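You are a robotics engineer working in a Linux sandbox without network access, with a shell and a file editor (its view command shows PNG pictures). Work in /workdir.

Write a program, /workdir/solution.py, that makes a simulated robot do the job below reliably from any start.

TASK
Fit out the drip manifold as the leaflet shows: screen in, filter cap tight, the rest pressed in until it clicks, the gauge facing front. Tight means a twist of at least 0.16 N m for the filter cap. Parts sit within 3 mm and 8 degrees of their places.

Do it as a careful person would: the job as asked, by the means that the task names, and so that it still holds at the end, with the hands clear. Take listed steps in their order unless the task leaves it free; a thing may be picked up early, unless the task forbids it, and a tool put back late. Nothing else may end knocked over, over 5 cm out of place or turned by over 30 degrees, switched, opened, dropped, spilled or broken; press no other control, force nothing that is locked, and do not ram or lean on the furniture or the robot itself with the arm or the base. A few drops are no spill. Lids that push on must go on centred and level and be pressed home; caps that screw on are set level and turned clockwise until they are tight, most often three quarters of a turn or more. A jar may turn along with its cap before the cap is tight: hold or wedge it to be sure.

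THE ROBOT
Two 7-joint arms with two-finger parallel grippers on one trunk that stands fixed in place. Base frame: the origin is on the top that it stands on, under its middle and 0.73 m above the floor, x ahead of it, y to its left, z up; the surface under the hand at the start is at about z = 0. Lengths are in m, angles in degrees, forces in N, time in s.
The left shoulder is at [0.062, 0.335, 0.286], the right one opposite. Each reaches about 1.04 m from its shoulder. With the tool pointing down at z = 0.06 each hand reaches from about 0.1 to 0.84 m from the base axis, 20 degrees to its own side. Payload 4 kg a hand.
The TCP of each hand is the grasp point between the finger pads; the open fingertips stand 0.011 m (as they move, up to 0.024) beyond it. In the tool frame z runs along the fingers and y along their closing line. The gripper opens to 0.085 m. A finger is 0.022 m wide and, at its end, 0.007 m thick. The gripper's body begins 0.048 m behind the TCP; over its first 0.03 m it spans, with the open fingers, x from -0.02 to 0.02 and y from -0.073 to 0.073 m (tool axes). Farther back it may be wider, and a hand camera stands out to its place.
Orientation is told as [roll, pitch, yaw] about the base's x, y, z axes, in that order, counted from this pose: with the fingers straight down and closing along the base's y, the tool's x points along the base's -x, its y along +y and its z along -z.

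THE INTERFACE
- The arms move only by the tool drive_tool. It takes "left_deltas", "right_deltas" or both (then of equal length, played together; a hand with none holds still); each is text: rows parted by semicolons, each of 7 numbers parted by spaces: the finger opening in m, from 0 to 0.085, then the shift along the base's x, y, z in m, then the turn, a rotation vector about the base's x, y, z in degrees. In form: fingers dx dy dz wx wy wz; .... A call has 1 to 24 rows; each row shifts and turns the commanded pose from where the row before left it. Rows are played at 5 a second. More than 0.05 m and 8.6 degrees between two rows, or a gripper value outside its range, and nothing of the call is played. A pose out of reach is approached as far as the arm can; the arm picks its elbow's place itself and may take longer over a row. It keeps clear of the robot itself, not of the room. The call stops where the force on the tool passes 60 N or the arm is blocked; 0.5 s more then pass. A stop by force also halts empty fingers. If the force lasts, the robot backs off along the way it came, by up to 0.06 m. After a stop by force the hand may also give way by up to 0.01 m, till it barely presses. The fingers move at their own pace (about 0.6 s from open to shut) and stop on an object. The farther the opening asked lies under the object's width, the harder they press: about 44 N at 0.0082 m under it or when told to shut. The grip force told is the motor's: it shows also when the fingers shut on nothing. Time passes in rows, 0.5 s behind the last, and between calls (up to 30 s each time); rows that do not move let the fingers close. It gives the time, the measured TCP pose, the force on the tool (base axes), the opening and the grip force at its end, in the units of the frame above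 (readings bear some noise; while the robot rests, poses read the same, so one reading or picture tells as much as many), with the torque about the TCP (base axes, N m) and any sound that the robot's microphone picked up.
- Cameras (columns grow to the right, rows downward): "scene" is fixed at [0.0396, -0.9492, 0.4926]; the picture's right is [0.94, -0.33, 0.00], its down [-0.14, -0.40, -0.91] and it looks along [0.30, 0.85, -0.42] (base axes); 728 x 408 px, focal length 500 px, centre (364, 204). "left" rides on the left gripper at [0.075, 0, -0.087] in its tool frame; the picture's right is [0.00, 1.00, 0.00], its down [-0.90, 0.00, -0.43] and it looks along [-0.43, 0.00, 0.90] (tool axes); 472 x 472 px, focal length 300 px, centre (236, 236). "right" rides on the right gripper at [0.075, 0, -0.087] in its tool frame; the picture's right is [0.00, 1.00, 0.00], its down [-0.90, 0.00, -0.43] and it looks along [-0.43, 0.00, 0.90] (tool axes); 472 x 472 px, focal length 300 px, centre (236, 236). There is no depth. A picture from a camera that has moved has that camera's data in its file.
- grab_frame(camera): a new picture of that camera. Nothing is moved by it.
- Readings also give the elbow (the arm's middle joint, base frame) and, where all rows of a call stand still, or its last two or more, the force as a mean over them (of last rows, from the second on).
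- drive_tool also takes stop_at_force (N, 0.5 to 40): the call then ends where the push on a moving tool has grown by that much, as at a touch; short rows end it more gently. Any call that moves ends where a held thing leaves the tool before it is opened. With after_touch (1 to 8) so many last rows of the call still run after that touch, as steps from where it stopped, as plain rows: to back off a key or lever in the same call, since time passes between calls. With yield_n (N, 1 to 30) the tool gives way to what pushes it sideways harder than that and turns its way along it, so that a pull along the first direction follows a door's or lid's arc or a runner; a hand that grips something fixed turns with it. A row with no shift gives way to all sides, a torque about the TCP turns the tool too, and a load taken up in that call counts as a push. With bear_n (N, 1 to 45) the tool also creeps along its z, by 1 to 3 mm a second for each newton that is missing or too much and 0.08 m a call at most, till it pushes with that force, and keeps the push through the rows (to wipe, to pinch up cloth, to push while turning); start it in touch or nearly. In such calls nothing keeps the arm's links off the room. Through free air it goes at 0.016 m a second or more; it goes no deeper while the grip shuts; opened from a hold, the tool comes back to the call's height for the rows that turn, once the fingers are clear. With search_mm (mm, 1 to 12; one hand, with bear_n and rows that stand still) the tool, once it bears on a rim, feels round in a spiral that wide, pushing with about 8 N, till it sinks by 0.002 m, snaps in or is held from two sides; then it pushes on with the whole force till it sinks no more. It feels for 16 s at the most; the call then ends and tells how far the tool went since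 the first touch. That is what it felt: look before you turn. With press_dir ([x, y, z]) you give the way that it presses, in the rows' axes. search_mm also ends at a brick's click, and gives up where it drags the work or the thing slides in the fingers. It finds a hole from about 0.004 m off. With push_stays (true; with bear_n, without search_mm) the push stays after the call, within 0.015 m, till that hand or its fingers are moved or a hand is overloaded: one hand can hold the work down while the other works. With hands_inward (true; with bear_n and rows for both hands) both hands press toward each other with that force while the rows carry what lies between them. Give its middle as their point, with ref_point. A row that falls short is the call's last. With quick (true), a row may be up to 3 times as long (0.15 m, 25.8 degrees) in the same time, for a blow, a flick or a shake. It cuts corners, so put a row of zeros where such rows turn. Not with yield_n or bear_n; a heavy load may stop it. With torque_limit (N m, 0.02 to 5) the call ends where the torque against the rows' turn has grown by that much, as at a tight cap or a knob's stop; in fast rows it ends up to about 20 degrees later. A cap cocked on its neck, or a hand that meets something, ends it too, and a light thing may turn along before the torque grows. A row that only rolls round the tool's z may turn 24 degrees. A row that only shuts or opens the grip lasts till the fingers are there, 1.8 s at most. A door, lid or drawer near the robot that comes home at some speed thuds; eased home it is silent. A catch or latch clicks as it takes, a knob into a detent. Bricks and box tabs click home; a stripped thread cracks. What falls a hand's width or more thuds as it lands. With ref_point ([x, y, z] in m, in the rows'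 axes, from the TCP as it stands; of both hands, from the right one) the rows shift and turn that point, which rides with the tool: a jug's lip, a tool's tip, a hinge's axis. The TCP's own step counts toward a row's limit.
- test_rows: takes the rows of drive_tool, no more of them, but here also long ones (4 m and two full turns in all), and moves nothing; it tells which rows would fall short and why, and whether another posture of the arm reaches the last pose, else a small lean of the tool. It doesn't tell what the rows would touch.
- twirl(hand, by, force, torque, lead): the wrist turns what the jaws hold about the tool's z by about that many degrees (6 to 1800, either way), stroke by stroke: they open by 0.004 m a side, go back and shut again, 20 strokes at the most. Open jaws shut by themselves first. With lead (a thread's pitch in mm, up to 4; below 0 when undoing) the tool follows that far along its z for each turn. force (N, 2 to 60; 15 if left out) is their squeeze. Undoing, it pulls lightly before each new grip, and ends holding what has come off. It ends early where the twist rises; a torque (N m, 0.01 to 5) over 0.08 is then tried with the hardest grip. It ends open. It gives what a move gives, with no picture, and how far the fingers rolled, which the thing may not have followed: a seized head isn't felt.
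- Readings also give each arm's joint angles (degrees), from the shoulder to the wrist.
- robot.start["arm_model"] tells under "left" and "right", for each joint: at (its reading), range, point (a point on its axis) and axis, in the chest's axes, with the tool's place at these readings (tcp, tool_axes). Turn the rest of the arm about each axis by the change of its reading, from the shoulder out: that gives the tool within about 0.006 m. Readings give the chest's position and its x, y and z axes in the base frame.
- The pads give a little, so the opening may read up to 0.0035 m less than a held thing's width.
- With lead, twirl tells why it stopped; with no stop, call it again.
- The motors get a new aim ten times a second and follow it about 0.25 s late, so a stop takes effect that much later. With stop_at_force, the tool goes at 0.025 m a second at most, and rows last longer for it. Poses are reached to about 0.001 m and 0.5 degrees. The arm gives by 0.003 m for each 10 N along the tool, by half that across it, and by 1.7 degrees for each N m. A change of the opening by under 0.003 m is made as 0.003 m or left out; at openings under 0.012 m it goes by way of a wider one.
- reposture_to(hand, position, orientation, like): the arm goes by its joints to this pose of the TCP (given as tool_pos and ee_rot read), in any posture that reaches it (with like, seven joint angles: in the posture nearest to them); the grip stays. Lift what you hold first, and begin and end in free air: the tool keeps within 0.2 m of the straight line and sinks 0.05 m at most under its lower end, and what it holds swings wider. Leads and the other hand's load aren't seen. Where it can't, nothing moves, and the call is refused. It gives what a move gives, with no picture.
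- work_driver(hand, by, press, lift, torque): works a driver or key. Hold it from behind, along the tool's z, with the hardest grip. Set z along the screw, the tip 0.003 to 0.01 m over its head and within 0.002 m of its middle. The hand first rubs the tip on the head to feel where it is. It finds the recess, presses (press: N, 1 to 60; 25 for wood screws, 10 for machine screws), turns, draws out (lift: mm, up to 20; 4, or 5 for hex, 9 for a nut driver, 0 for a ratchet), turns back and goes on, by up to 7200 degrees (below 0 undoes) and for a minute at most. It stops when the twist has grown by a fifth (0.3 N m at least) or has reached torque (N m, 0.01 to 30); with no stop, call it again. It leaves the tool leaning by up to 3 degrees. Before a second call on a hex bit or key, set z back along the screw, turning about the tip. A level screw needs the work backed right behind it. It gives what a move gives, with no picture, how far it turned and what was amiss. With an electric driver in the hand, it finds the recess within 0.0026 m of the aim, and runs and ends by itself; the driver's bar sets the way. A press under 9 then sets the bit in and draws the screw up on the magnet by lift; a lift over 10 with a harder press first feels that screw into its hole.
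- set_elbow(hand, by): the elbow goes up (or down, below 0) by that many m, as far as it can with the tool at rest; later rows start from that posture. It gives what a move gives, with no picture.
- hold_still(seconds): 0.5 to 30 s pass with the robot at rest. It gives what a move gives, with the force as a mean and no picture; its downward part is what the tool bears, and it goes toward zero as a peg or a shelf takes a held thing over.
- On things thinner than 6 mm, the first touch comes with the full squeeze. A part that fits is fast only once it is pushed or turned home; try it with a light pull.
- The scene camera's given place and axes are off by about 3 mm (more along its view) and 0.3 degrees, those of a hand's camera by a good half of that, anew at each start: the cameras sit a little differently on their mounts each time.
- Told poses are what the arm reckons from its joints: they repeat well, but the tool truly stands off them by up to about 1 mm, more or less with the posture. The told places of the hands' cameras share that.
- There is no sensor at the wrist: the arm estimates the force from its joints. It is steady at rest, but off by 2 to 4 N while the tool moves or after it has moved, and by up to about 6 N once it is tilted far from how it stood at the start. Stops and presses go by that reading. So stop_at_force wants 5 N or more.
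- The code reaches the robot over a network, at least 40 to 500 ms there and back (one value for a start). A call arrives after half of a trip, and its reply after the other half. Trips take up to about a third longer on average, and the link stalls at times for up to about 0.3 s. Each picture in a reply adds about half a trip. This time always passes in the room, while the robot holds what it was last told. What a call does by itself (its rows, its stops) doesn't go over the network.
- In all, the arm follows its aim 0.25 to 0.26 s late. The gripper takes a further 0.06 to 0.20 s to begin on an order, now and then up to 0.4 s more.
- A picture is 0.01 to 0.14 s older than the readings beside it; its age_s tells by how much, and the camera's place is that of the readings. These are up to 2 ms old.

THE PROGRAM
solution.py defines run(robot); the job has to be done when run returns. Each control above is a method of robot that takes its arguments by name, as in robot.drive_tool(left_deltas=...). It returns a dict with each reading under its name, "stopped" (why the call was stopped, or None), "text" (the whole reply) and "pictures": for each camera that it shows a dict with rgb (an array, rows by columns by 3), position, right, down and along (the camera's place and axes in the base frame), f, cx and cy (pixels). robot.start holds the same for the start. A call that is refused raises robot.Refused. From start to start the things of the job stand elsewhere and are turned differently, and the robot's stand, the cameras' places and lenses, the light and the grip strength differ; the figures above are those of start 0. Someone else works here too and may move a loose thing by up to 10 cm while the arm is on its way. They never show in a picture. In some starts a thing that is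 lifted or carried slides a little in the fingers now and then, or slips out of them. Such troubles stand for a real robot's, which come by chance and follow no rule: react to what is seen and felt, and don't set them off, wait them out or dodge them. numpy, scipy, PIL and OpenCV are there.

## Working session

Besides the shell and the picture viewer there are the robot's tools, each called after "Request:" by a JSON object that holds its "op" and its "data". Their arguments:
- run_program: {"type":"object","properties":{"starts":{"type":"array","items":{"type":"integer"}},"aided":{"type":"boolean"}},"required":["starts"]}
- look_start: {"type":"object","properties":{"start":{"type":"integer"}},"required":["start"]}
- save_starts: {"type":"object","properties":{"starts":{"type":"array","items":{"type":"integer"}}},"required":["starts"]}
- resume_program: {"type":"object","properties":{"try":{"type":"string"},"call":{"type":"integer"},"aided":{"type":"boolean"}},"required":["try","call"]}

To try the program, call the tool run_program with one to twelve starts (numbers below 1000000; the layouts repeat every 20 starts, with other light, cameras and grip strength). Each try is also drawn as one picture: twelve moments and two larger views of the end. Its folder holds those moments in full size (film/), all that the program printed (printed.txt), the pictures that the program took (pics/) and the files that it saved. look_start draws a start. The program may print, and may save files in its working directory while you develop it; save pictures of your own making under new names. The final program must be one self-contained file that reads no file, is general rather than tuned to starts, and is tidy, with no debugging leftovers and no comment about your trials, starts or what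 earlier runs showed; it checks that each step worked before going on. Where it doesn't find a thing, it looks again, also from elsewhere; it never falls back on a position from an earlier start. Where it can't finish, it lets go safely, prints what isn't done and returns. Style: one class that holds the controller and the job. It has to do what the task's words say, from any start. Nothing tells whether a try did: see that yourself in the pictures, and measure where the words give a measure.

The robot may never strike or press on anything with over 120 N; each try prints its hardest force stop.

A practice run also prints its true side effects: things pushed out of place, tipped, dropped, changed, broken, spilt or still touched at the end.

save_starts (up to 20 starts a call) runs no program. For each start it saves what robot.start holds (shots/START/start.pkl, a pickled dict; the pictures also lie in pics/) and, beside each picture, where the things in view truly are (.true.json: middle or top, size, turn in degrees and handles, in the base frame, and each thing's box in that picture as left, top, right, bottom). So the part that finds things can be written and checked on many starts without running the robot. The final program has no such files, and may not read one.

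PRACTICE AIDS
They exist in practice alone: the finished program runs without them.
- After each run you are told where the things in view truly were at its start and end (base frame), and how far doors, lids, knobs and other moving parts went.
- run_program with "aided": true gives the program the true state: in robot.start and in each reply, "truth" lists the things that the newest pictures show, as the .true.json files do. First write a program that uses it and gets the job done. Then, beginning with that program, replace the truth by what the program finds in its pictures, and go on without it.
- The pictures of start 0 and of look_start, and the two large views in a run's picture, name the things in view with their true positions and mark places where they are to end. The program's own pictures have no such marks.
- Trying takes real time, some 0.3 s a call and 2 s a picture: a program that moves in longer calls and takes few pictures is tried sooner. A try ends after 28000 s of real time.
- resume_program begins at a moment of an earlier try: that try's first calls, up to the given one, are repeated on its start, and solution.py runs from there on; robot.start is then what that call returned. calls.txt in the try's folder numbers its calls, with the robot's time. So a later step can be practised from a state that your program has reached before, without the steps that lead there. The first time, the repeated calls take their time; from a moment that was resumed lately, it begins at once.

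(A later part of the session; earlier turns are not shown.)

```bash
cd /workdir; cat dev/src/e_plan.py; sed -n 1,260p dev/src/f_job.py
```

```text
# ---------------------------------------------------------------- planning

MAP_CORNER, MAP_SIZE = np.array([[-400, -1000], [1300, 2000]])

# For fingers, links and body: the least gap sideways, an ample one, and the least gap below.
GAPS = (1, 5, .8), (4, 10, 3), (7, 22, 5)
PLAY = 5


def relief(solids):
    """Maps of the heights above which each portion of the gripper is clear of some solids, just and amply."""
    heights = np.zeros(MAP_SIZE, 'f4')
    for s in sorted(solids, key=lambda s: s.points[:, 2].max()):
        hull = cv2.convexHull(((s.points[:, :2] - MAP_CORNER)[:, ::-1] * 8).round().astype('i4'))
        cv2.fillConvexPoly(heights, hull, float(s.points[:, 2].max()), shift=3)

    def widened(by):
        return cv2.dilate(heights, cv2.getStructuringElement(cv2.MORPH_ELLIPSE if by < 8 else cv2.MORPH_RECT, (2 * by + 1,) * 2))

    return [(widened(least) + below, widened(ample) + below) for least, ample, below in GAPS]


def headroom(heights, points, poses):
    """How far some points that ride with each pose stay above a height map."""
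    spots = carry(poses.astype('f4'), points.astype('f4'))
    cells = np.clip((spots[..., :2] - MAP_CORNER + .5).astype('i4'), 0, MAP_SIZE - 1)
    return (spots[..., 2] - heights[cells[..., 0], cells[..., 1]]).min(-1)


@lru_cache(maxsize=None)
def gripper_skin(width, play=0):
    """Points on the fingers, links and body of a gripper that shuts to a width from some more."""
    (pads, _, _), (fingers, links, body) = gripper(width), gripper(min(width + play, OPEN))
    return skin(pads[:2] + fingers, 3), skin(links, 7), skin(body, 15)


def crowding(maps, clouds, poses):
    """0 for tool poses that are amply clear, more for tight ones, infinite for those that touch."""
    cost = np.zeros(len(poses))
    for (least, ample), cloud in zip(maps, clouds):
        for chunk in np.array_split(np.flatnonzero(cost < np.inf), len(poses) // 300 + 1):
            cost[chunk] += np.where(headroom(least, cloud, poses[chunk]) < 0, np.inf, .8 * (headroom(ample, cloud, poses[chunk]) < 0))
    return cost


@lru_cache(maxsize=None)
def grasps(name):
    """The tool's poses in a part's frame by which it may be held, with their widths, uses and costs.

    The hand leans so that a part picked up lying can be put down upright. The pads sit off centre where they lean,
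    so that their lower corner stays above the ground.
    """
    kind, found = KINDS[name], []
    leans = [(angle, 5.5 * np.sin(np.radians(2 * angle))) for angle in (0, 15, 25, 32, 38, 45, 52)] + [(0, 6), (15, 6.5)]
    leans += [(-angle, -offset) for angle, offset in leans[1:]]
    for axis, z, reach, use in kind.holds:
        along = kind.points @ axis
        point = z * UP + axis * ((along.max() + along.min()) / 2 - z * axis[2])
        across = [way for way in np.vstack([np.eye(3), -np.eye(3)]) if abs(way @ axis) < .01 and (way[0] >= 0 or not kind.round)]
        for down, (angle, offset), side in product(across, leans, (1, -1)):
            forward, sine = about(axis, angle) @ down, np.sin(np.radians(angle))
            depth = (reach - 11 * abs(sine) + offset * sine) / (forward @ down)
            if depth > 2.9:
                tcp = point + offset * np.cross(axis, forward) + (depth - fingertip(np.ptp(along))) * forward
                pose = frame(np.c_[np.cross(side * axis, forward), side * axis, forward], tcp)
                fits = use == 'fit' or use == 'screw' and angle == offset == 0
                skew = 1 + abs(axis[2] * np.hypot(*axis[:2])) * 4 if use == 'free' else 0
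                found.append((pose, round(np.ptp(along)), fits, use == 'free', skew + abs(offset) / 20 + .3 * (use == 'shift')))
    return Bag(**dict(zip(('poses', 'widths', 'fits', 'skew', 'costs'), map(np.array, zip(*found)))))


def alike(kind, pose):
    """The poses that can't be told from this one and may serve for a grasp."""
    return pose[None] if kind.round and abs(pose[2, 2]) < .9 else pose @ kind.spins


def ways_to_put_down(kind):
    """The (turn, height of the middle) with which a part may be put down for a new grasp."""
    return [(levelled(kind, frame(about(UP, yaw) @ rest))[:3, :3], height) for rest, height in kind.rests if rest[2, 2] > -.9
            for yaw in ([0.] if kind.round and rest[2, 2] > .9 else np.arange(0, 360, 30.))]


def ways_out(thing, solids, headings):
    """The straight shifts by which a part can be pushed without being wedged against some solids."""
    lengths = np.arange(0, 345, 5)
    shifts = lengths[:, None, None] * (about(UP, headings) @ X)
    spots = thing.pose[:3, 3] + shifts
    room = np.min([(spots @ s.planes[:, :3].T + s.planes[:, 3]).max(-1) for s in solids], axis=0)
    clear = np.minimum.accumulate(room) > np.minimum(room[0], 10) - 2
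    return shifts[clear & np.isin(lengths, (20, 35, 60, 100, 160, 220, 280, 340))[:, None]]


def pushes(thing, way):
    """Poses of the shut gripper with its tips behind a part; how far each has to go to touch it, and its drawback."""
    choices = product(range(0, 360, 90), (-45, -25, 0, 25, 45), range(-16, 17, 4), range(-6, 13, 3), (10, 15, 25))
    yaw, lean, aside, rise, back = np.transpose(list(choices))
    rotations = about(UP, yaw + np.degrees(np.arctan2(way[1], way[0]))) @ about(Y, lean) @ DOWN
    extent = (KINDS[thing.name].points @ thing.pose[:3, :3].T @ -way).max()
    tips = np.c_[aside, rise, -extent - back] @ np.array([np.cross(UP, way), UP, way])
    poses, pads = frame(rotations, tips - rotations[..., 2] * fingertip(SHUT)), gripper_skin(SHUT)[0]
    miss = np.linalg.norm(np.cross(carry(poses, pads[pads[:, 2] > 12][::3]), way), axis=-1).min(1)
    some = miss < 6.5
    return shifted(poses[some], thing.pose[:3, 3]), back[some] - 7, (miss[some] / 4) ** 2 + abs(aside[some]) / 10


def seat_pose(name, place):
    return frame(position=(*place, KINDS[name].seat))


def with_ends(path):
    """Raises a height profile so that it climbs once and comes down once."""
    path = cv2.dilate(path[None], np.ones((1, 9), 'u1'))[0]
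    return np.minimum(np.maximum.accumulate(path), np.maximum.accumulate(path[::-1])[::-1])


def line(start, end, count=40):
    share = np.linspace(0, 1, count)[:, None]
    return frame(turn(share * turn_vector(end[:3, :3] @ start[:3, :3].T)) @ start[:3, :3],
                 start[:3, 3] + share * (end[:3, 3] - start[:3, 3]))


def rows_along(path, step):
    """The shifts and turns that follow a path of poses in rows of at most a step's length."""
    def steps(poses):
        return np.diff(poses[:, :3, 3], axis=0), turn_vector(poses[1:, :3, :3] @ np.swapaxes(poses[:-1, :3, :3], 1, 2))

    shifts, turns = steps(path)
    progress = np.r_[0, np.cumsum(np.maximum(np.linalg.norm(shifts, axis=1) / step, np.linalg.norm(turns, axis=1) / 8) + 1e-9)]
    at = np.interp(np.linspace(0, progress[-1], int(progress[-1]) + 2), progress, np.arange(len(path)))
    index = at.astype(int).clip(0, len(path) - 2)
    share = (at - index)[:, None]
    shifts, turns = steps(frame(turn(turns[index] * share) @ path[index, :3, :3], path[index, :3, 3] + shifts[index] * share))
    return np.c_[shifts / 1000, turns]


# ---------------------------------------------------------------- the controller and the job

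class ManifoldFitter:
    """A step that goes wrong raises RuntimeError: the hand puts down what it holds, and the step is tried anew.

    A part that can't be found or got at raises LookupError: its step is put off.
    """

    def __init__(self, robot):
        self.robot, self.state = robot, dict(robot.start)
        self.opening = {hand: min(self.width(hand), OPEN) for hand in SIDE}
        self.gains, self.lens = {}, {hand: np.zeros(6) for hand in SIDE}
        self.board = self.leaflet = self.manifold = self.hand = self.held = None
        self.loose, self.fitted, self.failed, self.stiff = [], [], [], set()
        self.unseen = np.zeros((0, 3))
        self.clicked = self.manifold_lost = self.left_at_seat = False

    # ---- readings and plain moves

    def call(self, control, **arguments):
        reply = getattr(self.robot, control)(**arguments)
        self.state.update(reply)
        self.clicked |= 'heard: snap' in reply['text'] or 'heard: click' in reply['text']
        return reply

    def tool(self, hand=None):
        hand = hand or self.hand
        rotation = Rotation.from_euler('xyz', self.state[hand + '_ee_rot'], degrees=True).as_matrix() @ DOWN
        return frame(rotation, np.multiply(self.state[hand + '_tool_pos'], 1000))

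    def width(self, hand=None):
        return self.state[(hand or self.hand) + '_width'] * 1000

    def grip(self):
        return self.state[self.hand + '_grip_force']

    def posture(self):
        """The joint angles that the present pose has with the elbow up."""
        both = postures(self.hand, self.tool())
        wrist = np.multiply(self.state[self.hand + '_joint angles'][4:], (SIDE[self.hand], 1, SIDE[self.hand]))
        both[:, 3:] = wrist + (both[:, 3:] - wrist + 180) % 360 - 180
        return both[np.argmin(abs(both[:, 3:] - wrist) @ (1, 3, 1))]

    def play(self, rows, **options):
        """Plays rows of shifts and turns. Tells why the hand was stopped, if it was."""
        for first in range(0, len(rows), 24):
            deltas = '; '.join(' '.join(f'{x:.5f}' for x in (self.opening[self.hand] / 1000, *row)) for row in rows[first:first + 24])
            stopped = self.call('drive_tool', **{self.hand + '_deltas': deltas}, **options)['stopped']
            if stopped:
                break
        if self.held and self.grip() < 4:
            name, self.held = self.held.name, None
            self.lose_track(self.tool()[:3, 3])
            raise RuntimeError(f'the {name} slipped out of the fingers')
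        return stopped

    def move(self, target, step=30, **options):
        return self.play(rows_along(line(self.tool(), target), step), **options)

    def lift(self, height, step=30):
        self.move(shifted(self.tool(), height * UP), step)

    def lower(self, target, force=7):
        """Moves gently to a pose, or as far as a touch."""
        return self.move(target, 2.5, stop_at_force=force)

    def fingers(self, opening):
        self.opening[self.hand] = float(np.clip(opening, 0, OPEN))
        self.play(np.zeros((1, 6)))

    # ---- the room, and ways through it

    def assembly(self):
        return MANIFOLD + [s for name, place in self.fitted for s in placed(KINDS[name].solids, seat_pose(name, place))]

    def fixtures(self):
        return placed(self.assembly() + BRACKETS, self.manifold)

    def supports(self):
        return placed(BOARD[:4], self.board) + placed(MANIFOLD[:1], self.manifold)

    def no_parts(self):
        """The solids that might be taken for loose parts."""
        return self.fixtures()[1:] + placed(PICTURES, self.leaflet)

    def obstacles(self, without=None):
        if self.manifold is None:
            return TRUNK + UNEXPLORED
        things = [s for thing in self.loose if thing is not without for s in placed(KINDS[thing.name].solids, thing.pose)]
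        return TRUNK + placed(BOARD + BENCH, self.board) + placed(SLOPE, self.leaflet) + self.fixtures() + things

    def margin(self, points):
        """How far some points lie inside the mat's edge."""
        return (MAT - abs(points[..., :2] - self.board[:2, 3])).min(-1)

    def on_table(self, points, inset):
        spots = points[..., :2] - self.board[:2, 3]
        return np.minimum(spots - TABLE[0], TABLE[1] - spots).min(-1) > inset

    def parking(self, hand):
        """Where a hand waits while the other works."""
        if hand == 'right':
            return frame(about(UP, -80) @ DOWN, (140, -720, 220))
        return frame(DOWN, (420, 370 if self.board is None else self.board[1, 3] + 440, 250))

    def elbow_room(self, hand, joints=None):
        """How far an elbow keeps from the window: now, or at some joint angles."""
        limit = 465 if self.board is None else self.board[1, 3] + 535
        if joints is None:
            return limit - self.state[hand + '_elbow'][1] * 1000
        return limit - SHOULDER[hand][1] - SIDE[hand] * UPPER_ARM * np.sin(np.radians(joints[..., :2])).prod(-1)

    def effort(self, hand, poses):
        """How hard it is for a hand to reach some tool poses and keep its arm clear; more where it failed before."""
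        joints = postures(hand, poses)
        near = distance_to_arm(OTHER[hand], self.parking(OTHER[hand]), poses) < 200
        again = sum(np.linalg.norm((poses - failed)[:, :2] * (30, 30, 30, 1), axis=(1, 2)) < 10 for failed in self.failed)
        return np.where(near | (self.elbow_room(hand, joints[0]) < 45), np.inf, strain(joints).min(0) + 3 * again)

    def route(self, knots, target, heights):
        """A path through some postures to a pose, raised clear of everything, or None."""
        joints = np.vstack([np.linspace(a, b, int(abs(b - a).max()) + 2) for a, b in zip(knots, knots[1:])])
        path = arm_at(self.hand, joints)[1]
        points = np.vstack([cloud[::4] for cloud in gripper_skin(5 * round(self.width() / 5))])
        if self.held:
            points = np.vstack([points, carry(np.linalg.inv(self.held.grasp), KINDS[self.held.name].points)])
        rise = with_ends(path[:, 2, 3] + np.maximum(15 - headroom(heights, points, path), 0)) - path[:, 2, 3]
        path = shifted(path, np.outer(rise, UP))
        arm, apart = postures(self.hand, path)[0], distance_to_arm(OTHER[self.hand], self.tool(OTHER[self.hand]), path)
        room = self.elbow_room(self.hand, arm)
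        if (rise.max() < 300 and arm[:, 1].min() > min(4, knots[0][1] - 1) and arm[:, 2].min() > 15
                and apart.min() > min(170, apart[0] - 10, apart[-1] - 10) and room.min() > min(35, room[0] - 5)):
            return np.vstack([line(self.tool(), path[0]), path, line(path[-1], target)])

    def follow(self, path):
        """Plays a path, in short pieces while the elbow is near the window: the arm may swing it out on its own."""
        rows, stopped = rows_along(path, 28 if self.held else 45), None
        while len(rows) and not stopped:
            count = int(np.clip(self.elbow_room(self.hand) / 20, 3, 24))
            rows, stopped = rows[count:], self.play(rows[:count])
            if self.elbow_room(self.hand) < min(80, self.elbow_room(self.hand, self.posture()) - 25):
                self.call('set_elbow', hand=self.hand, by=.3)
        return stopped

    def travel(self, target):
        """Goes to a pose over whatever is or may be in the way, and comes straight down to it."""
        (least, ample), here = relief(self.obstacles())[-1], self.posture()
        both = postures(self.hand, target)
        there = both[np.argmin(np.minimum(strain(both), 9) + abs(both - here).max(1) / 300)]
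        azimuth, *_, spin = (here + there) / 2
        ways = [[here, there]] + [[here, np.r_[share * azimuth, 25, 115, 0, 40, spin], there] for share in (1, 0)]
        paths = (self.route(knots, target, heights) for heights in (ample.clip(TALLEST_PART), ample, least) for knots in ways)
        path = next((path for path in paths if path is not None), None)
        trouble = 'there is no clear way' if path is None else self.follow(path)
        if not trouble and not close(self.tool(), target, 1.5, 1) and close(self.tool(), target, 25, 15):
            trouble = self.move(target)
        if trouble or not close(self.tool(), target, 3, 2):
            self.failed.append(target)
            raise RuntimeError(f'the {self.hand} hand did not arrive: {trouble or "it fell short"}')

    def straighten(self):
        """Brings the elbow back over the arm, where the planning expects it; by the joints if the arm is tangled."""
        def astray():
            return np.linalg.norm(arm_at(hand, self.posture())[0] - np.multiply(self.state[hand + '_elbow'], 1000))

        hand = self.hand
        if self.state[hand + '_joint angles'][1] >= 0 and astray() > 60:
            self.call('set_elbow', hand=hand, by=.3)
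        joints = self.state[hand + '_joint angles']
        if joints[1] < 0 or astray() > 200 or max(abs(joints[4]), abs(joints[6])) > 165:
            place = SHOULDER[hand] * (0, 1, 0) + (450, 0, 300)
            azimuth, shoulder, elbow, roll, bend, spin = postures(hand, frame(DOWN, place))[0].clip(-140, 140)
            self.lift(max(220 - self.tool()[2, 3], 0))
            try:
                self.call('reposture_to', hand=hand, position=list(place / 1000), orientation=[0, 0, 0],
                          like=[-azimuth, shoulder, 0, elbow, SIDE[hand] * roll, bend, SIDE[hand] * spin])
            except self.robot.Refused:
                self.call('set_elbow', hand=hand, by=.3)

    def use(self, hand):
        """Makes a hand the working one, with the other out of its way."""
        if hand != self.hand:
            self.hand = OTHER[hand]
            self.straighten()
            self.travel(self.easiest(frame(about(UP, np.arange(0, 360, 30.)) @ DOWN, self.parking(self.hand)[:3, 3])))
            self.hand = hand
        self.straighten()

    def easiest(self, poses, costs=0):
        """Of some tool poses, the one that is easy on the arm and quickly reached."""
        joints = postures(self.hand, poses)
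        costs = costs + (strain(joints) + abs(joints - self.posture()).max(-1) / 120).min(0)
        if costs.min() == np.inf:
            raise RuntimeError('a place is out of reach')
        return poses[costs.argmin()]

    # ---- looking

    def picture(self):
        hand = self.hand
        shot = self.call('grab_frame', camera=hand)['pictures'][hand]
        if self.gains.get(hand) is None:
            self.gains[hand] = white_balance(shot['rgb'])
        image = shot['rgb'].astype('f4') * (1 if self.gains[hand] is None else self.gains[hand])
        view = adjusted(Bag(hand=hand, image=image, tones=tone_maps(image), eye=np.multiply(shot['position'], 1000),
                            axes=Rotation.from_matrix([shot['right'], shot['down'], shot['along']]).as_matrix(),
                            focal=shot['f'], centre=np.array([shot['cx'], shot['cy']]) - .5), self.lens[hand])
        fingers, links, body = gripper(min(self.width(), OPEN))
        own = grown(paint(fingers + links + body[:1], self.tool(), view), 4 if self.held else 6)
        view.free = np.pad(~own[4:-4, 4:-4], 4).astype('f4')
        return view

    def look(self, point, distance, offsets=(0,), yaws=range(0, 360, 15)):
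        """Pictures of a point from about a distance, with the camera shifted sideways by each offset."""
        yaw, lean, extra = np.array(list(product(yaws, (-30, -15, 0, 12, 25, 40), (0, 40, 90))), float).T
        rotations = about(UP, yaw) @ about(Y, lean) @ DOWN
        poses = frame(rotations, point - np.einsum('nij,nj->ni', rotations, LENS + np.outer(distance + extra, GAZE)))
        maps, costs = relief(self.obstacles()), abs(lean - 12) / 30 + extra / 50
        for offset in offsets:
            aside = poses @ frame(position=offset * Y)
            costs += self.effort(self.hand, aside) + 4 * crowding(maps, gripper_skin(OPEN), shifted(aside, -10 * UP))
        pose, views = self.easiest(poses, costs), []
        self.opening[self.hand] = OPEN
        for spot in sorted((pose @ frame(position=offset * Y) for offset in offsets), key=lambda spot: gap(spot, self.tool())[0]):
            self.travel(spot)
            views.append(self.picture())
        return views

    def find_manifold(self, views):
        _, guess = find_plate(views, 'metal', (200, 65), 15, np.arange(-90, 90, 4.), self.board[0, 3] + 175)
        tries = [fit(self.assembly(), guess @ frame(about(UP, yaw)), views, (10, 10, 1, .5, 1, 4), (10, 7, 5, 3), lens_spread=1, step=4)
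                 for yaw in (0, 180)]
        pose, support, _ = max(tries, key=lambda one: np.nansum(one[1]))
        if not (support > .55).any():
            raise RuntimeError('the manifold is not seen')
        self.manifold = pose

    def find_leaflet(self, views):
        def whiteness(pose):
            return sum((view.tones['white'] * view.free)[paint(SHEET[:1], pose, view) > 0].sum() for view in views)

        guess = max((shifted(self.board, (195, y, 0)) for y in range(-60, 90, 5)), key=whiteness)
        self.leaflet = fit(SHEET, guess, views, (4, 3, .1, .1, .1, .7), (7, 5, 3, 2), step=4)[0]

    def calibrate(self, views):
        """Finds how the working hand's camera sits on its mount, from views of the manifold."""
        along = self.manifold[:3, 0]
        yaw = np.degrees(np.arctan2(along[1], along[0]))
        for x, yaws in ((100, (yaw + 90, yaw - 90)), (-70, (yaw, yaw + 180))):
            views = views + self.look(self.manifold[:3, 3] + x * along + 50 * UP, 240, yaws=np.add.outer(yaws, (-30, 0, 30)).ravel())
        self.manifold, _, lens = fit(self.assembly(), self.manifold, views, (5, 5, 1, .3, 1, 2), (7, 5, 3, 2, 2),
                                     self.manifold[:3, :3], lens_spread=1, step=3)
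        self.lens[self.hand] += lens[self.hand]
        return [adjusted(view, lens[self.hand]) for view in views]

    def explore(self):
        """Finds the board and the manifold, and the parts round them."""
        self.use('right')
```

```bash
cd /workdir; sed -n 260,530p dev/src/f_job.py
```

```text
        self.use('right')
        views = []
        for x, y in ((350, -400), (350, -170), (350, 50), (280, -280), (420, -60)):
            views += self.look(np.array([x, y, MAT_TOP]), 365, yaws=(90, -90))
            if len(views) < 3:
                continue
            _, guess = find_plate(views, 'mat', (170, 430), MAT_TOP, [0.])
            self.board, support, _ = fit(BOARD, guess, views, (8, 8, .1, .02, .02, 1), (8, 5, 3, 2), lens_spread=1, step=4)
            if np.nanmean(support) > .4:
                break
        else:
            raise RuntimeError('the board is not seen')
        self.find_leaflet(views)
        self.find_manifold(views)
        self.loose = []
        self.lose_track(self.board[:3, 3])
        views = self.calibrate(views)
        self.find_leaflet(views)
        self.note(views[:-2])
        self.use('left')
        views = [self.look(self.board[:3, 3] + (-30, y, MAT_TOP), 340, yaws=(90, -90))[0] for y in (350, 180)]
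        self.note(self.calibrate(views)[:-2])
        self.manifold_lost = False
        self.search(KINDS)
        return True

    def lose_track(self, point):
        """Counts the whole table as unseen, to be searched outward from a point."""
        cells = carry(self.board, np.array(list(product(*map(range, TABLE[0] + 10, TABLE[1], (25, 25)), [20]))))
        cells = cells[headroom(relief(self.obstacles())[0][0], np.zeros((1, 3)), frame(position=cells)) > -10]
        self.unseen = cells[np.argsort(np.linalg.norm(cells - point, axis=1) + 250 * (self.margin(cells) < -45))]

    def note(self, views, middle=None):
        """Brings the board and the list of loose parts up to date from some views: all over them, or round a point."""
        def missing(thing):
            tones = [likeness(KINDS[thing.name].solids, thing.pose, view)[0] for view in views
                     if shows_well(view, thing.pose[None, :3, 3], known + TRUNK)]
            return np.isfinite(tones).any() and np.nanmax(tones) < 0

        def within(points):
            near = [np.linalg.norm((points - centre)[..., :2], axis=-1) < radius for centre, radius in areas]
            return self.on_table(points, 0) & np.any(near, axis=0)

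        board, support, _ = fit(BOARD, self.board, views, (1.5, 1.5, .05, .01, .01, .1), (4, 2, 2), step=3, hidden_by=self.fixtures())
        if (support > .6).any():
            self.board = board
        known = self.no_parts()
        gone = [thing for thing in self.loose if missing(thing)]
        areas = [(UP, np.inf) if middle is None else (middle, 170)] + [(thing.pose[:3, 3], 110) for thing in gone]
        found = find_parts(views, [name for name in KINDS if self.needed(name)], self.loose, known, self.supports(), within)
        kept = [thing for thing in self.loose if not missing(thing)]
        found = [new for new in found if new.name != 'stopper' or not any(
            thing.name != 'stopper' and gap(thing.pose, new.pose)[0] < np.ptp(KINDS[thing.name].points[:, 0]) * .7 for thing in kept)]
        self.loose = [thing for thing in kept if all(gap(thing.pose, new.pose)[0] > 15 for new in found)] + found
        for thing in gone:
            if len(self.about_table(thing.name)) < self.needed(thing.name):
                self.lose_track(thing.pose[:3, 3])
        for view in views:
            self.unseen = self.unseen[~(within(self.unseen) & shows_well(view, self.unseen, known + TRUNK))]
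        return found

    def needed(self, name):
        return sum(seat[0] == name for seat in SEATS if seat not in self.fitted)

    def about_table(self, name):
        return [thing for thing in self.loose if thing.name == name]

    def search(self, names):
        """Looks over what is unseen of the table, till no part of some kinds is missing."""
        while len(self.unseen) and any(len(self.about_table(name)) < self.needed(name) for name in names):
            distance = np.linalg.norm(self.unseen - self.unseen[0], axis=1)
            aim, self.unseen = self.unseen[distance < 130].mean(0), self.unseen[distance > 45]
            try:
                self.use(max(SIDE, key=lambda hand: SIDE[hand] * aim[1] + 250 * (hand == self.hand and aim[0] > 200)))
                self.note(self.look(aim, 280))
            except RuntimeError as trouble:
                print(f'While searching: {trouble}.')

    def forget(self, thing):
        self.loose = [other for other in self.loose if other is not thing]

    def look_closely(self, thing, place):
        """Finds a known part anew from close by, with the hand that is to take it. Gives None if it has gone."""
        point, plan = thing.pose[:3, 3], self.plan(thing, place, quick=True)
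        self.use(plan.hand if plan.cost < np.inf else max(SIDE, key=lambda hand: SIDE[hand] * point[1]))
        try:
            both = self.look(point, 215, (-55, 55))
            for views in (both, both[1:]):
                found = [new for new in self.note(views, point) if new.name == thing.name and gap(new.pose, thing.pose)[0] < 120]
                if found:
                    return min(found, key=lambda new: gap(new.pose, thing.pose)[0]), views
            return self.lose_track(point)
        finally:
            self.forget(thing)

    def locate(self, name, place):
        """A loose part of a kind, just seen from close by, and the views of it. One near the mat's edge goes first."""
        def drawback(thing):
            return self.plan(thing, place, quick=True).cost + np.clip(self.margin(thing.pose[:3, 3]), 0, 30) / 10

        for _ in range(6):
            self.search([name])
            if not self.about_table(name):
                self.lose_track(self.board[:3, 3])
                self.search([name])
            if not self.about_table(name):
                break
            sighting = self.look_closely(min(self.about_table(name), key=drawback), place)
            if sighting:
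                return sighting
        raise LookupError(f'no loose {name} is seen')

    def sight_manifold(self, view):
        """The manifold's pose as it appears from where the hand is now."""
        tries = [fit(self.assembly(), self.manifold, [view], (3, 3, .4, .1, .1, .6), reaches, wobble=0, step=3, all_ways=True)
                 for reaches in ((5, 3, 2, 2), (9, 6, 3, 2, 2))]
        pose, support, _ = max(tries, key=lambda one: one[1][0])
        if not support[0] > .32 or not close(pose, self.manifold, 6, 3):
            self.manifold_lost = True
            raise RuntimeError('the manifold is not where it was')
        return pose

    # ---- choosing grasps

    def grasp_costs(self, name, placements, chosen, maps):
        """For each hand, placement and grasp: the cost of the best tool pose, and that pose."""
        kind, all_grasps = KINDS[name], grasps(name)
        variants = [alike(kind, placement) for placement in placements]
        owner = np.repeat(np.arange(len(placements)), [len(some) for some in variants])
        poses = np.vstack(variants)[:, None] @ all_grasps.poses
        variant, grasp = np.nonzero(chosen & (poses[..., 2, 2] < -.56) & (abs(poses[..., 2, 1]) < .38))
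        poses = poses[variant, grasp]
        costs, best = np.full((2, len(placements), len(chosen)), np.inf), np.zeros((2, len(placements), len(chosen), 4, 4))
        if len(poses):
            efforts = np.array([self.effort(hand, poses) + self.effort(hand, shifted(poses, 60 * UP)) for hand in SIDE]) / 2
            efforts += 1.5 * (1 + poses[:, 2, 2]) + 6 * abs(poses[:, 2, 1])
            for width in np.unique(all_grasps.widths[grasp]):
                some = (all_grasps.widths[grasp] == width) & (efforts.min(0) < np.inf)
                efforts[:, some] += crowding(maps, gripper_skin(width, PLAY), poses[some])
            for h, effort in enumerate(efforts):
                order = np.argsort(-effort)
                costs[h, owner[variant[order]], grasp[order]] = effort[order]
                best[h, owner[variant[order]], grasp[order]] = poses[order]
        return costs, best

    def free_placements(self, kind, near, rests, maps):
        """Ways to put a part down on clear patches of the mat, near a point or between the arms, with drawbacks."""
        taken = cv2.distanceTransform((abs(maps[0][0] - MAT_TOP - GAPS[0][2]) < .5).astype('u1'), cv2.DIST_L2, 5)
        spots = self.board[:2, 3] + list(product(range(-140, 141, 20), range(-400, 401, 20)))
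        room = taken[tuple((spots - MAP_CORNER).astype(int).T)] - np.linalg.norm(kind.points, axis=1).max()
        from_shoulder = np.min([np.linalg.norm(spots - at[:2], axis=1) for at in SHOULDER.values()], axis=0)
        merit = np.minimum(room, 55) + np.minimum(from_shoulder, 330) / 5 - np.linalg.norm(spots - near[:2], axis=1) / 10
        chosen = []
        for count, ranking in ((4, -merit), (6, abs(spots[:, 1]) / 2 - merit)):
            for i in np.argsort(ranking):
                if room[i] > 15 and len(chosen) < count and all(np.linalg.norm(spots[i] - spots[j]) > 70 for j in chosen):
                    chosen.append(i)
        return (np.repeat(merit[chosen[0]] - merit[chosen], len(rests)) / 40,
                np.array([frame(rest, (*spots[i], MAT_TOP + height)) for i in chosen for rest, height in rests]))

    def round_seat(self, place, without=None):
        """The obstacles round a place on the manifold, without what the part is to be fitted to."""
        spot = carry(self.manifold, np.array([(*place, PORT_TOP)]))[0]
        return [s for s in self.obstacles(without) if np.linalg.norm((s.points.mean(0) - spot)[:2]) > 3]

    def plan(self, thing, place, quick=False, aside=False):
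        """The hand and grasp to take a part with, and the tool's pose at its seat or at a spot for a new grasp."""
        name, options = thing.name, grasps(thing.name)
        maps, seat = relief(self.obstacles(thing)), self.manifold @ seat_pose(name, place)
        pick, pick_poses = self.grasp_costs(name, [thing.pose], options.costs < np.inf, maps)
        pick = pick + options.costs + [[[.7 * (hand != self.hand)]] for hand in SIDE]
        final, final_poses = self.grasp_costs(name, [seat], options.fits, relief(self.round_seat(place, thing)))
        total, targets, seats = pick + final + (np.inf if aside else 0), final_poses, True
        if quick and total.min() > 4:
            total = pick + 4
        elif total.min() > 4 and pick.min() < np.inf:
            drawback, placements = self.free_placements(KINDS[name], thing.pose[:3, 3], ways_to_put_down(KINDS[name]), maps)
            there, there_poses = self.grasp_costs(name, placements, (pick < pick.min() + 3).any((0, 1)) | ~options.skew, maps)
            take = there + options.costs + [[[.5 * (hand != pick.min((1, 2)).argmin())]] for hand in (0, 1)]
            onward = drawback + 1 + (take + final).min((0, 2))
            onward = np.minimum(onward, drawback + 1 + (take + (there + onward[:, None]).min(1, keepdims=True)).min((0, 2)))
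            tipped = np.array([abs(placement[2, :3] @ thing.pose[2, :3]) < .7 for placement in placements])
            detour = pick + there + onward[:, None] + np.where(tipped[:, None] & options.skew, np.inf, 0)
            if detour.min() < total.min():
                total, targets, seats = detour, there_poses, False
        h, p, g = np.unravel_index(total.argmin(), total.shape)
        return Bag(hand=list(SIDE)[h], cost=total[h, p, g], pick=pick_poses[h, 0, g], target=targets[h, p, g], seats=seats,
                   grasp=options.poses[g], width=options.widths[g], skew=options.skew[g])

    def plan_shove(self, thing):
        """The hand and the tool's first and last pose for pushing a part to where it is easier to grasp, or None."""
        options, middle, cloud = grasps(thing.name), thing.pose[:3, 3], gripper_skin(SHUT + 2)
        maps, with_part, supports = relief(self.obstacles(thing)), relief(self.obstacles()), self.supports()
        lengthwise = np.degrees(np.arctan2(*self.manifold[1::-1, 0]))
        shifts = ways_out(thing, self.obstacles(thing), np.r_[np.arange(0., 360, 22.5), lengthwise, lengthwise + 180])
        shifts = np.vstack([np.zeros(3), shifts[self.on_table(middle + shifts, 30)]])
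        ease = self.grasp_costs(thing.name, shifted(thing.pose, shifts), options.costs < np.inf, maps)[0] + options.costs
        falls = [min(grounds(supports, point, 8)) < min(grounds(supports, middle, 8)) for point in middle + shifts]
        ease = ease.min((0, 2)).clip(0, 15) + np.linalg.norm(shifts, axis=1) / 100 + 4 * np.array(falls)
        weighed, best = {}, (ease[0] + 3, None)
        for i in np.argsort(ease[1:]) + 1:
            if ease[i] < best[0]:
                way = unit(shifts[i]).round(4)
                if tuple(way) not in weighed:
                    starts, slack, drawback = pushes(thing, way)
                    weighed[tuple(way)] = starts, slack, drawback + crowding(with_part, cloud, starts)
                starts, slack, drawback = weighed[tuple(way)]
                for hand in SIDE:
                    costs = drawback + self.effort(hand, starts) + self.effort(hand, shifted(starts, shifts[i]))
                    for j in [j for j in np.argsort(costs)[:20] if costs[j] < np.inf]:
                        path = shifted(starts[j], np.linspace(0, shifts[i] + slack[j] * way, 15))
                        cost = ease[i] + (costs[j] + crowding(maps, cloud, path).max() + (hand != self.hand)) / 3
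                        if cost < best[0]:
                            best = cost, Bag(hand=hand, start=path[0], end=path[-1], shift=shifts[i])
        return best[1]

    # ---- handling

    def ample_opening(self, width, pose, solids, plays=(13, 10, 7)):
        """The widest opening, a little over a part's width, that there is room for."""
        maps = relief(solids)
        plays = [play for play in plays if crowding(maps, gripper_skin(width, play + 2), pose[None])[0] < np.inf]
        return min(width + max(plays, default=PLAY), OPEN)

    def approach(self, thing, views, place, aside):
        """Brings the open fingers over a part and looks once more. Gives the plan, with its pick brought up to date."""
        kind = KINDS[thing.name]
        for _ in range(3):
            plan, before = self.plan(thing, place, aside=aside), thing.pose
            if plan.cost == np.inf:
                raise LookupError(f'the {thing.name} cannot be grasped where it is')
            self.use(plan.hand)
            self.opening[self.hand] = self.ample_opening(plan.width, plan.pick, self.obstacles(thing))
            self.travel(shifted(plan.pick, 42 * UP))
            views = views + [self.picture()]
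            thing.pose, support = settle(kind, before, views, self.supports())
            if support[-1] < .35:
                self.failed.append(plan.pick)
                thing.pose = before
                break
            swing = (np.degrees(np.cross(before[:3, 2], thing.pose[:3, 2])) if kind.round
                     else turn_vector(thing.pose[:3, :3] @ before[:3, :3].T))
            shift = thing.pose[:3, 3] - before[:3, 3]
            if np.linalg.norm(swing) < 6 and np.linalg.norm(shift) < 3:
                plan.pick = frame(turn(swing * UP), before[:3, 3] + shift * (1, 1, 0)) @ shifted(plan.pick, -before[:3, 3])
                return plan
        if kind.barbed:
            self.catch(thing)
        raise RuntimeError(f'the {thing.name} was no longer where it had been seen')

    def catch(self, thing):
        """Watches a small part that has moved. If it keeps creeping, grips ahead of it, to be laid aside."""
        options, solids, track = grasps(thing.name), self.obstacles(thing), []
        maps, others = relief(solids), [other for other in self.loose if other is not thing]
        for _ in range(7):
            view, now = self.picture(), self.state['t']
            found = [new for new in find_parts([view], [thing.name], [thing], self.no_parts(), self.supports(),
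                                               lambda point: np.linalg.norm(point - thing.pose[:3, 3]) < 130)
                     if all(gap(new.pose, other.pose)[0] > 15 for other in others)]
            if not found:
                return
            thing.pose = min(found, key=lambda new: gap(new.pose, thing.pose)[0]).pose
            track.append(np.r_[now, thing.pose[:2, 3], 0])
            step = track[-1] - track[-2:][0]
            if len(track) == 2 and np.linalg.norm(step[1:]) < 3:
                return
            ahead = shifted(thing.pose, (step[1:] / max(step[0], 1) * 4).clip(-20, 20))
            costs, poses = (x[list(SIDE).index(self.hand), 0] for x in self.grasp_costs(thing.name, [ahead], options.costs < np.inf, maps))
            if costs.min() == np.inf:
                continue
            swing = 3 - (poses[:, :3, :3] * self.tool()[:3, :3]).sum((1, 2))
```

```bash
cd /workdir; sed -n 530,800p dev/src/f_job.py; cat dev/dbg.py
```

```text
            swing = 3 - (poses[:, :3, :3] * self.tool()[:3, :3]).sum((1, 2))
            pick = poses[np.argmin(costs + options.costs / 5 + 10 * swing)]
            if len(track) > 2 and close(self.tool(), shifted(pick, 36 * UP), 18, 18):
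                if self.move(pick, 5, stop_at_force=9) and not close(self.tool(), pick, 2, 2):
                    return
                self.fingers(4)
                if self.grip() > 4:
                    self.forget(thing)
                    self.held = Bag(name=thing.name, grasp=np.linalg.inv(ahead) @ pick, found=ahead)
                return
            self.opening[self.hand] = self.ample_opening(30, pick, solids, (30, 20, 10))
            self.travel(shifted(pick, 36 * UP))

    def pick(self, thing, plan):
        self.move(shifted(plan.pick, 28 * UP))
        if self.lower(plan.pick, 9) and not close(self.tool(), plan.pick, 2, 2):
            self.failed.append(plan.pick)
            raise RuntimeError(f'the fingers met something beside the {thing.name}')
        self.fingers(4 if plan.skew else plan.width - (12 if plan.seats and thing.name not in ('screen', 'cap') else 6))
        if self.grip() < 4 or not (11 if plan.skew else plan.width - 5) < self.width() < plan.width + 2.5:
            self.failed.append(plan.pick)
            self.fingers(max(self.width(), plan.width) + PLAY)
            raise RuntimeError(f'the {thing.name} was not gripped as planned')
        self.forget(thing)
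        self.held = Bag(name=thing.name, grasp=plan.grasp, found=plan.pick @ np.linalg.inv(plan.grasp))
        self.lift(30, 12)

    def shove(self, thing):
        """Pushes a part out of a tight spot with the fingers shut. Tells whether there was a way to."""
        plan = self.plan_shove(thing)
        if plan:
            self.use(plan.hand)
            self.opening[self.hand] = SHUT
            self.travel(shifted(plan.start, 30 * UP))
            self.failed.append(plan.start)
            if self.lower(plan.start, 9) and not close(self.tool(), plan.start, 2, 2):
                raise RuntimeError(f'the fingers met something beside the {thing.name}')
            self.move(plan.end, 5, stop_at_force=10)
            thing.pose = shifted(thing.pose, plan.shift + (self.tool() - plan.end)[:3, 3])
            self.move(shifted(self.tool(), 45 * UP - 5 * unit(plan.shift)), 12)
        return plan is not None

    def release(self, solids):
        width, self.held = round(self.width()) + 1, None
        self.fingers(self.ample_opening(width, self.tool(), solids))

    def put_down(self, target):
        """Sets the held part down loose and lifts the hand off it."""
        name, grasp = self.held.name, self.held.grasp
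        self.travel(shifted(target, 15 * UP))
        self.lower(target)
        self.release(self.obstacles())
        self.loose.append(Bag(name=name, pose=levelled(KINDS[name], self.tool() @ np.linalg.inv(grasp))))
        self.lift(45, 15)

    def lay_aside(self):
        """Puts the held part down on a clear patch, the same way up as it was found."""
        kind, found, maps = KINDS[self.held.name], self.held.found, relief(self.obstacles())
        rests = [(about(UP, yaw) @ found[:3, :3], -(kind.points @ found[2, :3]).min()) for yaw in np.arange(0, 360, 30.)]
        drawback, placements = self.free_placements(kind, found[:3, 3], rests, maps)
        poses = placements @ self.held.grasp
        tight = crowding(maps, gripper_skin(round(self.width()), PLAY), shifted(poses, UP))
        self.put_down(self.easiest(poses, drawback + self.effort(self.hand, poses) + tight))

    def line_up(self, name, target):
        """Holds the part over its seat and sees how both lie. Gives the tool's pose for the seated part."""
        kind = KINDS[name]
        self.travel(shifted(target, (kind.entry - kind.seat + 12) * UP))
        view, tool = self.picture(), self.tool()
        expected = tool @ np.linalg.inv(self.held.grasp)
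        pose, support = fit_held(kind, expected, tool[:3, 1], view)
        if not support > .35 or not close(pose, expected, 5, 17):
            raise RuntimeError(f'the {name} has shifted in the fingers')
        view.free *= ~grown(paint(kind.solids, pose, view), 3)
        seat = (target @ np.linalg.inv(self.held.grasp))[:3, 3]
        shift = carry(self.sight_manifold(view) @ np.linalg.inv(self.manifold), seat[None])[0] - seat
        sight = unit(seat - view.eye)
        return shifted(target, shift - .75 * (shift @ sight) * sight - .7 * (pose - expected)[:3, 3])

    def push(self, force, rows=6, **options):
        self.play(np.zeros((rows, 6)), bear_n=force, press_dir=[0, 0, -1], **options)

    def insert(self, name, target):
        """Feeds the held part into its seat, feeling for it if need be, and presses it till it clicks."""
        def above():
            return self.tool()[2, 3] - target[2, 3]

        depth, self.clicked = KINDS[name].entry - KINDS[name].seat, False
        self.move(shifted(target, (depth + 3.5) * UP))
        if not self.move(shifted(target, (depth - 6) * UP), .8, stop_at_force=6):
            self.lower(shifted(target, -1.5 * UP))
        if above() > 7 and not self.clicked:
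            self.push(10, 2, search_mm=4)
        if above() > 3 and not self.clicked:
            self.lower(shifted(self.tool(), -(above() + 1) * UP))
        if not -4 < above() < 7.5 and not self.clicked:
            raise RuntimeError(f'the {name} did not go in')
        for share in (.65, .9):
            if name != 'screen' and not self.clicked:
                self.push(share * self.grip())

    def holds_cap(self):
        return self.grip() > 4 and self.width() > 40

    def twirl(self, way, ended, **options):
        """Turns the cap one way or the other till a reply tells of the end. Gives how far that was, or 0."""
        rolled = 0
        for _ in range(4):
            text = self.call('twirl', hand=self.hand, by=1200 * way, force=20, lead=3 * way, **options)['text']
            self.opening[self.hand] = np.clip(self.width() - 6 * self.holds_cap(), SHUT, OPEN)
            rolled += abs(float(text.partition('fingers rolled:')[2].split()[0]))
            if ended(text):
                return rolled
        return 0

    def screw_on(self, target):
        """Sets the held cap on its neck and turns it till it is tight; takes it off again if it sticks halfway."""
        depth, cap = KINDS['cap'].entry - KINDS['cap'].seat, self.held
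        self.move(shifted(target, (depth + 8) * UP))
        self.move(target, 1, stop_at_force=6)
        if self.tool()[2, 3] - target[2, 3] > depth + 5:
            raise RuntimeError('the cap did not settle on its neck')
        self.held = None
        if self.twirl(1, lambda text: 'rose to the torque' in text, torque=.27) < 600:
            self.twirl(-1, lambda text: self.grip() > 4)
            self.held = cap if self.holds_cap() else None
            raise RuntimeError('the cap did not come tight at its seat')

    def stands_on_seat(self, name, place):
        """Whether the hand's camera shows the part upright at its place, and the manifold's pose in that view."""
        kind, view = KINDS[name], self.picture()
        manifold = self.sight_manifold(view)
        pose, support, _ = fit(kind.solids, manifold @ seat_pose(name, place), [view], (.5, .5, 3, 2, 2, 3), (6, 4, 2),
                               wobble=0, step=1.5, hidden_by=placed(MANIFOLD, manifold))
        return support[0] > .4 and likeness([kind.key], pose, view)[0] > 0, manifold

    def see_home(self, name, place):
        """Checks that a part stands in its seat. If it is to click, presses it down with the fingertips till it does."""
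        top = seat_pose(name, place)[:3, 3] + KINDS[name].points[:, 2].max() * UP
        yaw, lean = np.array(list(product(range(0, 360, 30), (0, -15, 15, -28, 28))), float).T
        poses = self.manifold @ frame(about(UP, yaw) @ about(Y, lean) @ DOWN, top) @ frame(position=-fingertip(SHUT) * UP)
        costs = abs(lean) / 6 + (yaw % 90 > 0) + crowding(relief(self.round_seat(place)), gripper_skin(SHUT), poses)
        self.use(min(SIDE, key=lambda hand: (costs + self.effort(hand, poses)).min() + 2 * (hand != self.hand)))
        target = self.easiest(poses, costs + self.effort(self.hand, poses))
        self.opening[self.hand] = 50
        self.travel(shifted(target, 35 * UP))
        there, manifold = self.stands_on_seat(name, place)
        if not there:
            self.lose_track(target[:3, 3])
            raise RuntimeError(f'the {name} does not stand in its seat')
        if name != 'screen':
            target = manifold @ np.linalg.inv(self.manifold) @ target
            self.fingers(SHUT)
            self.move(shifted(target, 12 * UP))
            self.move(shifted(target, -3 * UP), 1.5, stop_at_force=7)
            for force in (32, 45):
                if not self.clicked:
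                    self.push(force)
            if not self.clicked:
                self.move(shifted(self.tool(), -2.5 * UP), .5)
            self.lift(40)
            if not self.clicked:
                print(f'The {name} at {place} stands in its seat and was pressed hard, but no click was heard.')

    def take(self, thing, views, place, aside=False):
        """Picks up a part. Gives the tool's pose at its seat, or None if the part has only been moved to a better spot."""
        if self.plan(thing, place, quick=True).cost < 10 or not self.shove(thing):
            plan = self.approach(thing, views, place, aside)
            self.pick(thing, plan)
            if plan.seats:
                return plan.target
            self.put_down(plan.target)

    def keep_from_rolling_off(self):
        """Moves the dripper that lies closest to the mat's edge further in, before the work can set it rolling."""
        risky = [thing for thing in self.loose if thing.name in DRIPPERS and -2 < self.margin(thing.pose[:3, 3]) < 30]
        if risky:
            sighting = self.look_closely(min(risky, key=lambda thing: self.margin(thing.pose[:3, 3])), PORTS[0])
            return sighting and self.take(*sighting, PORTS[0], aside=True) is None
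        return True

    def fit_part(self, name, place):
        """One attempt at a part. Tells whether it is fitted."""
        if self.manifold_lost:
            self.explore()
        if not self.left_at_seat:
            target = self.take(*self.locate(name, place), place)
            if target is None:
                return False
            target = self.line_up(name, target)
            if name == 'cap':
                self.screw_on(target)
                self.lift(45, 15)
                return True
            self.left_at_seat = True
            self.insert(name, target)
            if KINDS[name].barbed and not self.clicked and name not in self.stiff:
                self.stiff.add(name)
                raise RuntimeError(f'the {name} did not click and may be beside its port')
            self.release(self.round_seat(place))
            self.lift(45, 15)
        self.left_at_seat = False
        if name == 'screen' or not self.clicked:
            self.see_home(name, place)
        self.stiff.discard(name)
        return True

    def set_down_here(self):
        self.lower(shifted(self.tool(), -self.tool()[2, 3] * UP))
        self.release([])
        self.lift(80, 15)

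    def recover(self):
        """Gets the hand clear of the work, and puts down what it holds."""
        self.left_at_seat &= not self.held
        for get_rid in (self.lay_aside, self.lay_aside, self.set_down_here):
            try:
                self.lift(np.clip(200 - self.tool()[2, 3], 0, 60), 15)
                return self.held and get_rid()
            except Exception as trouble:
                print(f'While recovering: {trouble}.')

    def persist(self, attempts, action, *arguments):
        """Repeats an action till it tells that it is done, recovering from each setback. Tells whether it got done."""
        for _ in range(attempts):
            try:
                if action(*arguments):
                    return True
            except Exception as trouble:
                print(f'Setback: {trouble}.')
                self.recover()
                if isinstance(trouble, LookupError):
                    break
        return False

    def do_step(self, name, place):
        self.left_at_seat = False
        if not self.needed(AFTER.get(name)) and self.persist(14, self.fit_part, name, place):
            self.fitted.append((name, place))

    def run(self):
        if self.persist(3, self.explore):
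            self.persist(2, self.keep_from_rolling_off)
            for step in STEPS + [SEATS]:
                count = -1
                while count < len(self.fitted):
                    count = len(self.fitted)
                    for seat in step:
                        if seat not in self.fitted:
                            self.do_step(*seat)
        self.recover()
        undone = [f'{name} at {place}' for name, place in SEATS if (name, place) not in self.fitted]
        print('Not done: ' + ', '.join(undone) if undone else 'The manifold is fitted out.')


def run(robot):
    ManifoldFitter(robot).run()


# ======== DEBUG ========
import pickle, time, traceback
np.set_printoptions(precision=1, suppress=True, linewidth=200)
NM = {'screen': 'filter screen', 'cap': 'filter cap', 'handle': 'valve handle', 'gauge': 'pressure gauge', 'stopper': 'black stopper'}
class Cut(BaseException): pass
class Dbg(ManifoldFitter):
    n = 0; calls = 0; fit = []
    def log(s, *a):
        with open('log.txt', 'a') as f: print('%4d %5.0f' % (s.calls, s.state['t']), *a, file=f)
    def call(s, control, **a):
        s.calls += 1
        if s.calls > 900: raise Cut()
        r = super().call(control, **a); h = s.hand
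        ex = [l[:150] for l in r['text'].split('\n') if l and not l.startswith(('left_', 'right_', 'chest', 't:', 'left joints', 'right joints', 'taken'))]
        o = {k: v for k, v in a.items() if not k.endswith('deltas') and k not in ('hand', 'press_dir')}
        if control != 'grab_frame' and (ex or o):
            s.log('     ', control[:5], h[0], o, 'p', s.tool()[:3, 3], 'F', r[h + '_wrist_force'], 'w %.1f g %.0f' % (s.width(), r[h + '_grip_force']), ex)
        if s.board is not None and s.elbow_room('left') < 45: s.log('  ELBOW', round(s.elbow_room('left')))
        return r
    def true(s, name, near):
        l = [t for t in s.state.get('truth', []) if t['name'] == NM.get(name, name + ' dripper')]
        if not l: return ''
        t = min(l, key=lambda t: np.linalg.norm(np.array(t['centre']) * 1000 - near))
        return 'TRUE-est %s tilt %s' % (np.array(t['centre']) * 1000 - near, t['tilt'])
    def picture(s):
        v = super().picture(); s.n += 1
        d = dict(vars(v)); d.pop('tones'); d['image'] = v.image.astype('f2'); d['free'] = v.free.astype('u1')
        pickle.dump(dict(view=d, tool=s.tool(), truth=s.state.get('truth'), world=s.world()), open('v%03d.pkl' % s.n, 'wb'))
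        cv2.imwrite('v%03d.png' % s.n, v.image[:, :, ::-1].clip(0, 255).astype('u1'))
        return v
    def world(s):
        return dict(opening=s.opening, gains=s.gains, lens=s.lens, board=s.board, leaflet=s.leaflet, manifold=s.manifold, hand=s.hand, held=s.held, fitted=s.fitted,
                    failed=s.failed, stiff=s.stiff, unseen=s.unseen, loose=[Bag(name=t.name, pose=t.pose) for t in s.loose])
    def travel(s, target):
        try: super().travel(target)
        except RuntimeError as e:
            s.log('  travel failed', e, 'to', target[:3, 3], 'gap', np.array(gap(s.tool(), target)), 'q', np.round(s.state[s.hand + '_joint angles']), 'want', postures(s.hand, target).round().tolist()); raise
    def explore(s):
        super().explore(); s.log('board', s.board[:2, 3], 'man', s.manifold[:3, 3], Rotation.from_matrix(s.manifold[:3, :3]).as_euler('xyz', degrees=True), s.lens); return True
    def note(s, views, middle=None):
        f = super().note(views, middle)
        s.log('  v%d note' % s.n, *['%s%s' % (t.name[:3], t.pose[:3, 3].round().astype(int)) for t in f]); return f
    def plan_shove(s, thing):
        t0 = time.process_time(); p = super().plan_shove(thing)
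        s.log('  shove', thing.name, thing.pose[:3, 3], p and (p.hand, p.shift, p.start[:3, 3]), '%.1fs' % (time.process_time() - t0)); return p
    def search(s, names):
        miss = [n for n in names if len(s.about_table(n)) < s.needed(n)]
        if miss: s.log('  SEARCH', miss, len(s.unseen))
        super().search(names)
        if miss: s.log('  searched', [n for n in names if len(s.about_table(n)) < s.needed(n)], len(s.unseen))
    def catch(s, thing):
        s.log('  v%d catch' % s.n, thing.name); super().catch(thing); s.log('  v%d caught' % s.n, bool(s.held), thing.pose[:3, 3], 'w %.1f' % s.width())
    def see_home(s, name, place):
        s.log('  see_home', name); super().see_home(name, place)
    def plan(s, thing, place, quick=False, aside=False):
        t0 = time.process_time(); p = super().plan(thing, place, quick, aside)
        lean = lambda p: round(np.degrees(np.arccos(min(1, -p[2, 2]))))
        if not quick: s.log('  plan', thing.name, thing.pose[:3, 3], 'axis', (thing.pose[:3, 2] * 10).round(), 't%.2f e%.2f' % (thing.tone, thing.edge), s.true(thing.name, thing.pose[:3, 3]), '|', p.hand, 'cost %.1f' % p.cost, 'w', p.width, 'skew' * bool(p.skew), 'lean', lean(p.pick), lean(p.target), 'seats' if p.seats else p.target[:3, 3], '%.1fs' % (time.process_time() - t0))
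        return p
    def pick(s, thing, plan):
        super().pick(thing, plan); s.log('  v%d picked w %.1f g %.0f' % (s.n, s.width(), s.grip()), 'q', np.round(s.state[s.hand + '_joint angles']))
    def line_up(s, name, target):
        try: t = super().line_up(name, target); c = (t - target)[:3, 3]
        except RuntimeError: c = None; raise
        finally:
            if s.held and s.fit:
                P = s.tool() @ np.linalg.inv(s.held.grasp); (pose, sup), s.fit[:] = s.fit[0], []
                s.log('  v%d line' % s.n, 'fit', (pose - P)[:3, 3], '%.0fdeg s%.2f' % (gap(pose, P)[1], sup), s.true(name, P[:3, 3]), 'corr', c, 'z %.1f' % target[2, 3], 'q', np.round(s.state[s.hand + '_joint angles']))
        return t
    def stands_on_seat(s, name, place):
        r = super().stands_on_seat(name, place); s.log('  v%d stands' % s.n, r[0], s.true(name, (s.manifold @ seat_pose(name, place))[:3, 3])); return r
    def recover(s):
        tb = traceback.format_exc().strip().split('\n'); s.log('  SETBACK', tb[-1] if 'RuntimeError' in tb[-1] or 'LookupError' in tb[-1] or len(tb) < 2 else tb[-8:]); super().recover()
    def do_step(s, name, place):
        s.log('STEP', name, place); pickle.dump(s.world(), open('w%d.pkl' % s.calls, 'wb'))
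        super().do_step(name, place)
_fh = fit_held
def fit_held(*a):
    Dbg.fit[:] = [_fh(*a)]; return Dbg.fit[0]
def run(robot):
    d = Dbg(robot)
    if RESUME:
        vars(d).update(pickle.loads(bytes.fromhex(RESUME)))
        if d.leaflet is None: d.leaflet = shifted(d.board, (189, 0, 0))
        for name, place in SEATS[:STOP]:
            if (name, place) not in d.fitted: d.do_step(name, place)
    else:
        if STOP: Dbg.do_step = (lambda f: lambda s, n, p: f(s, n, p) if SEATS.index((n, p)) < STOP else None)(Dbg.do_step)
        try: d.run()
        except Cut: print('CUT')
    d.log('END')
RESUME = ''
STOP = None
```

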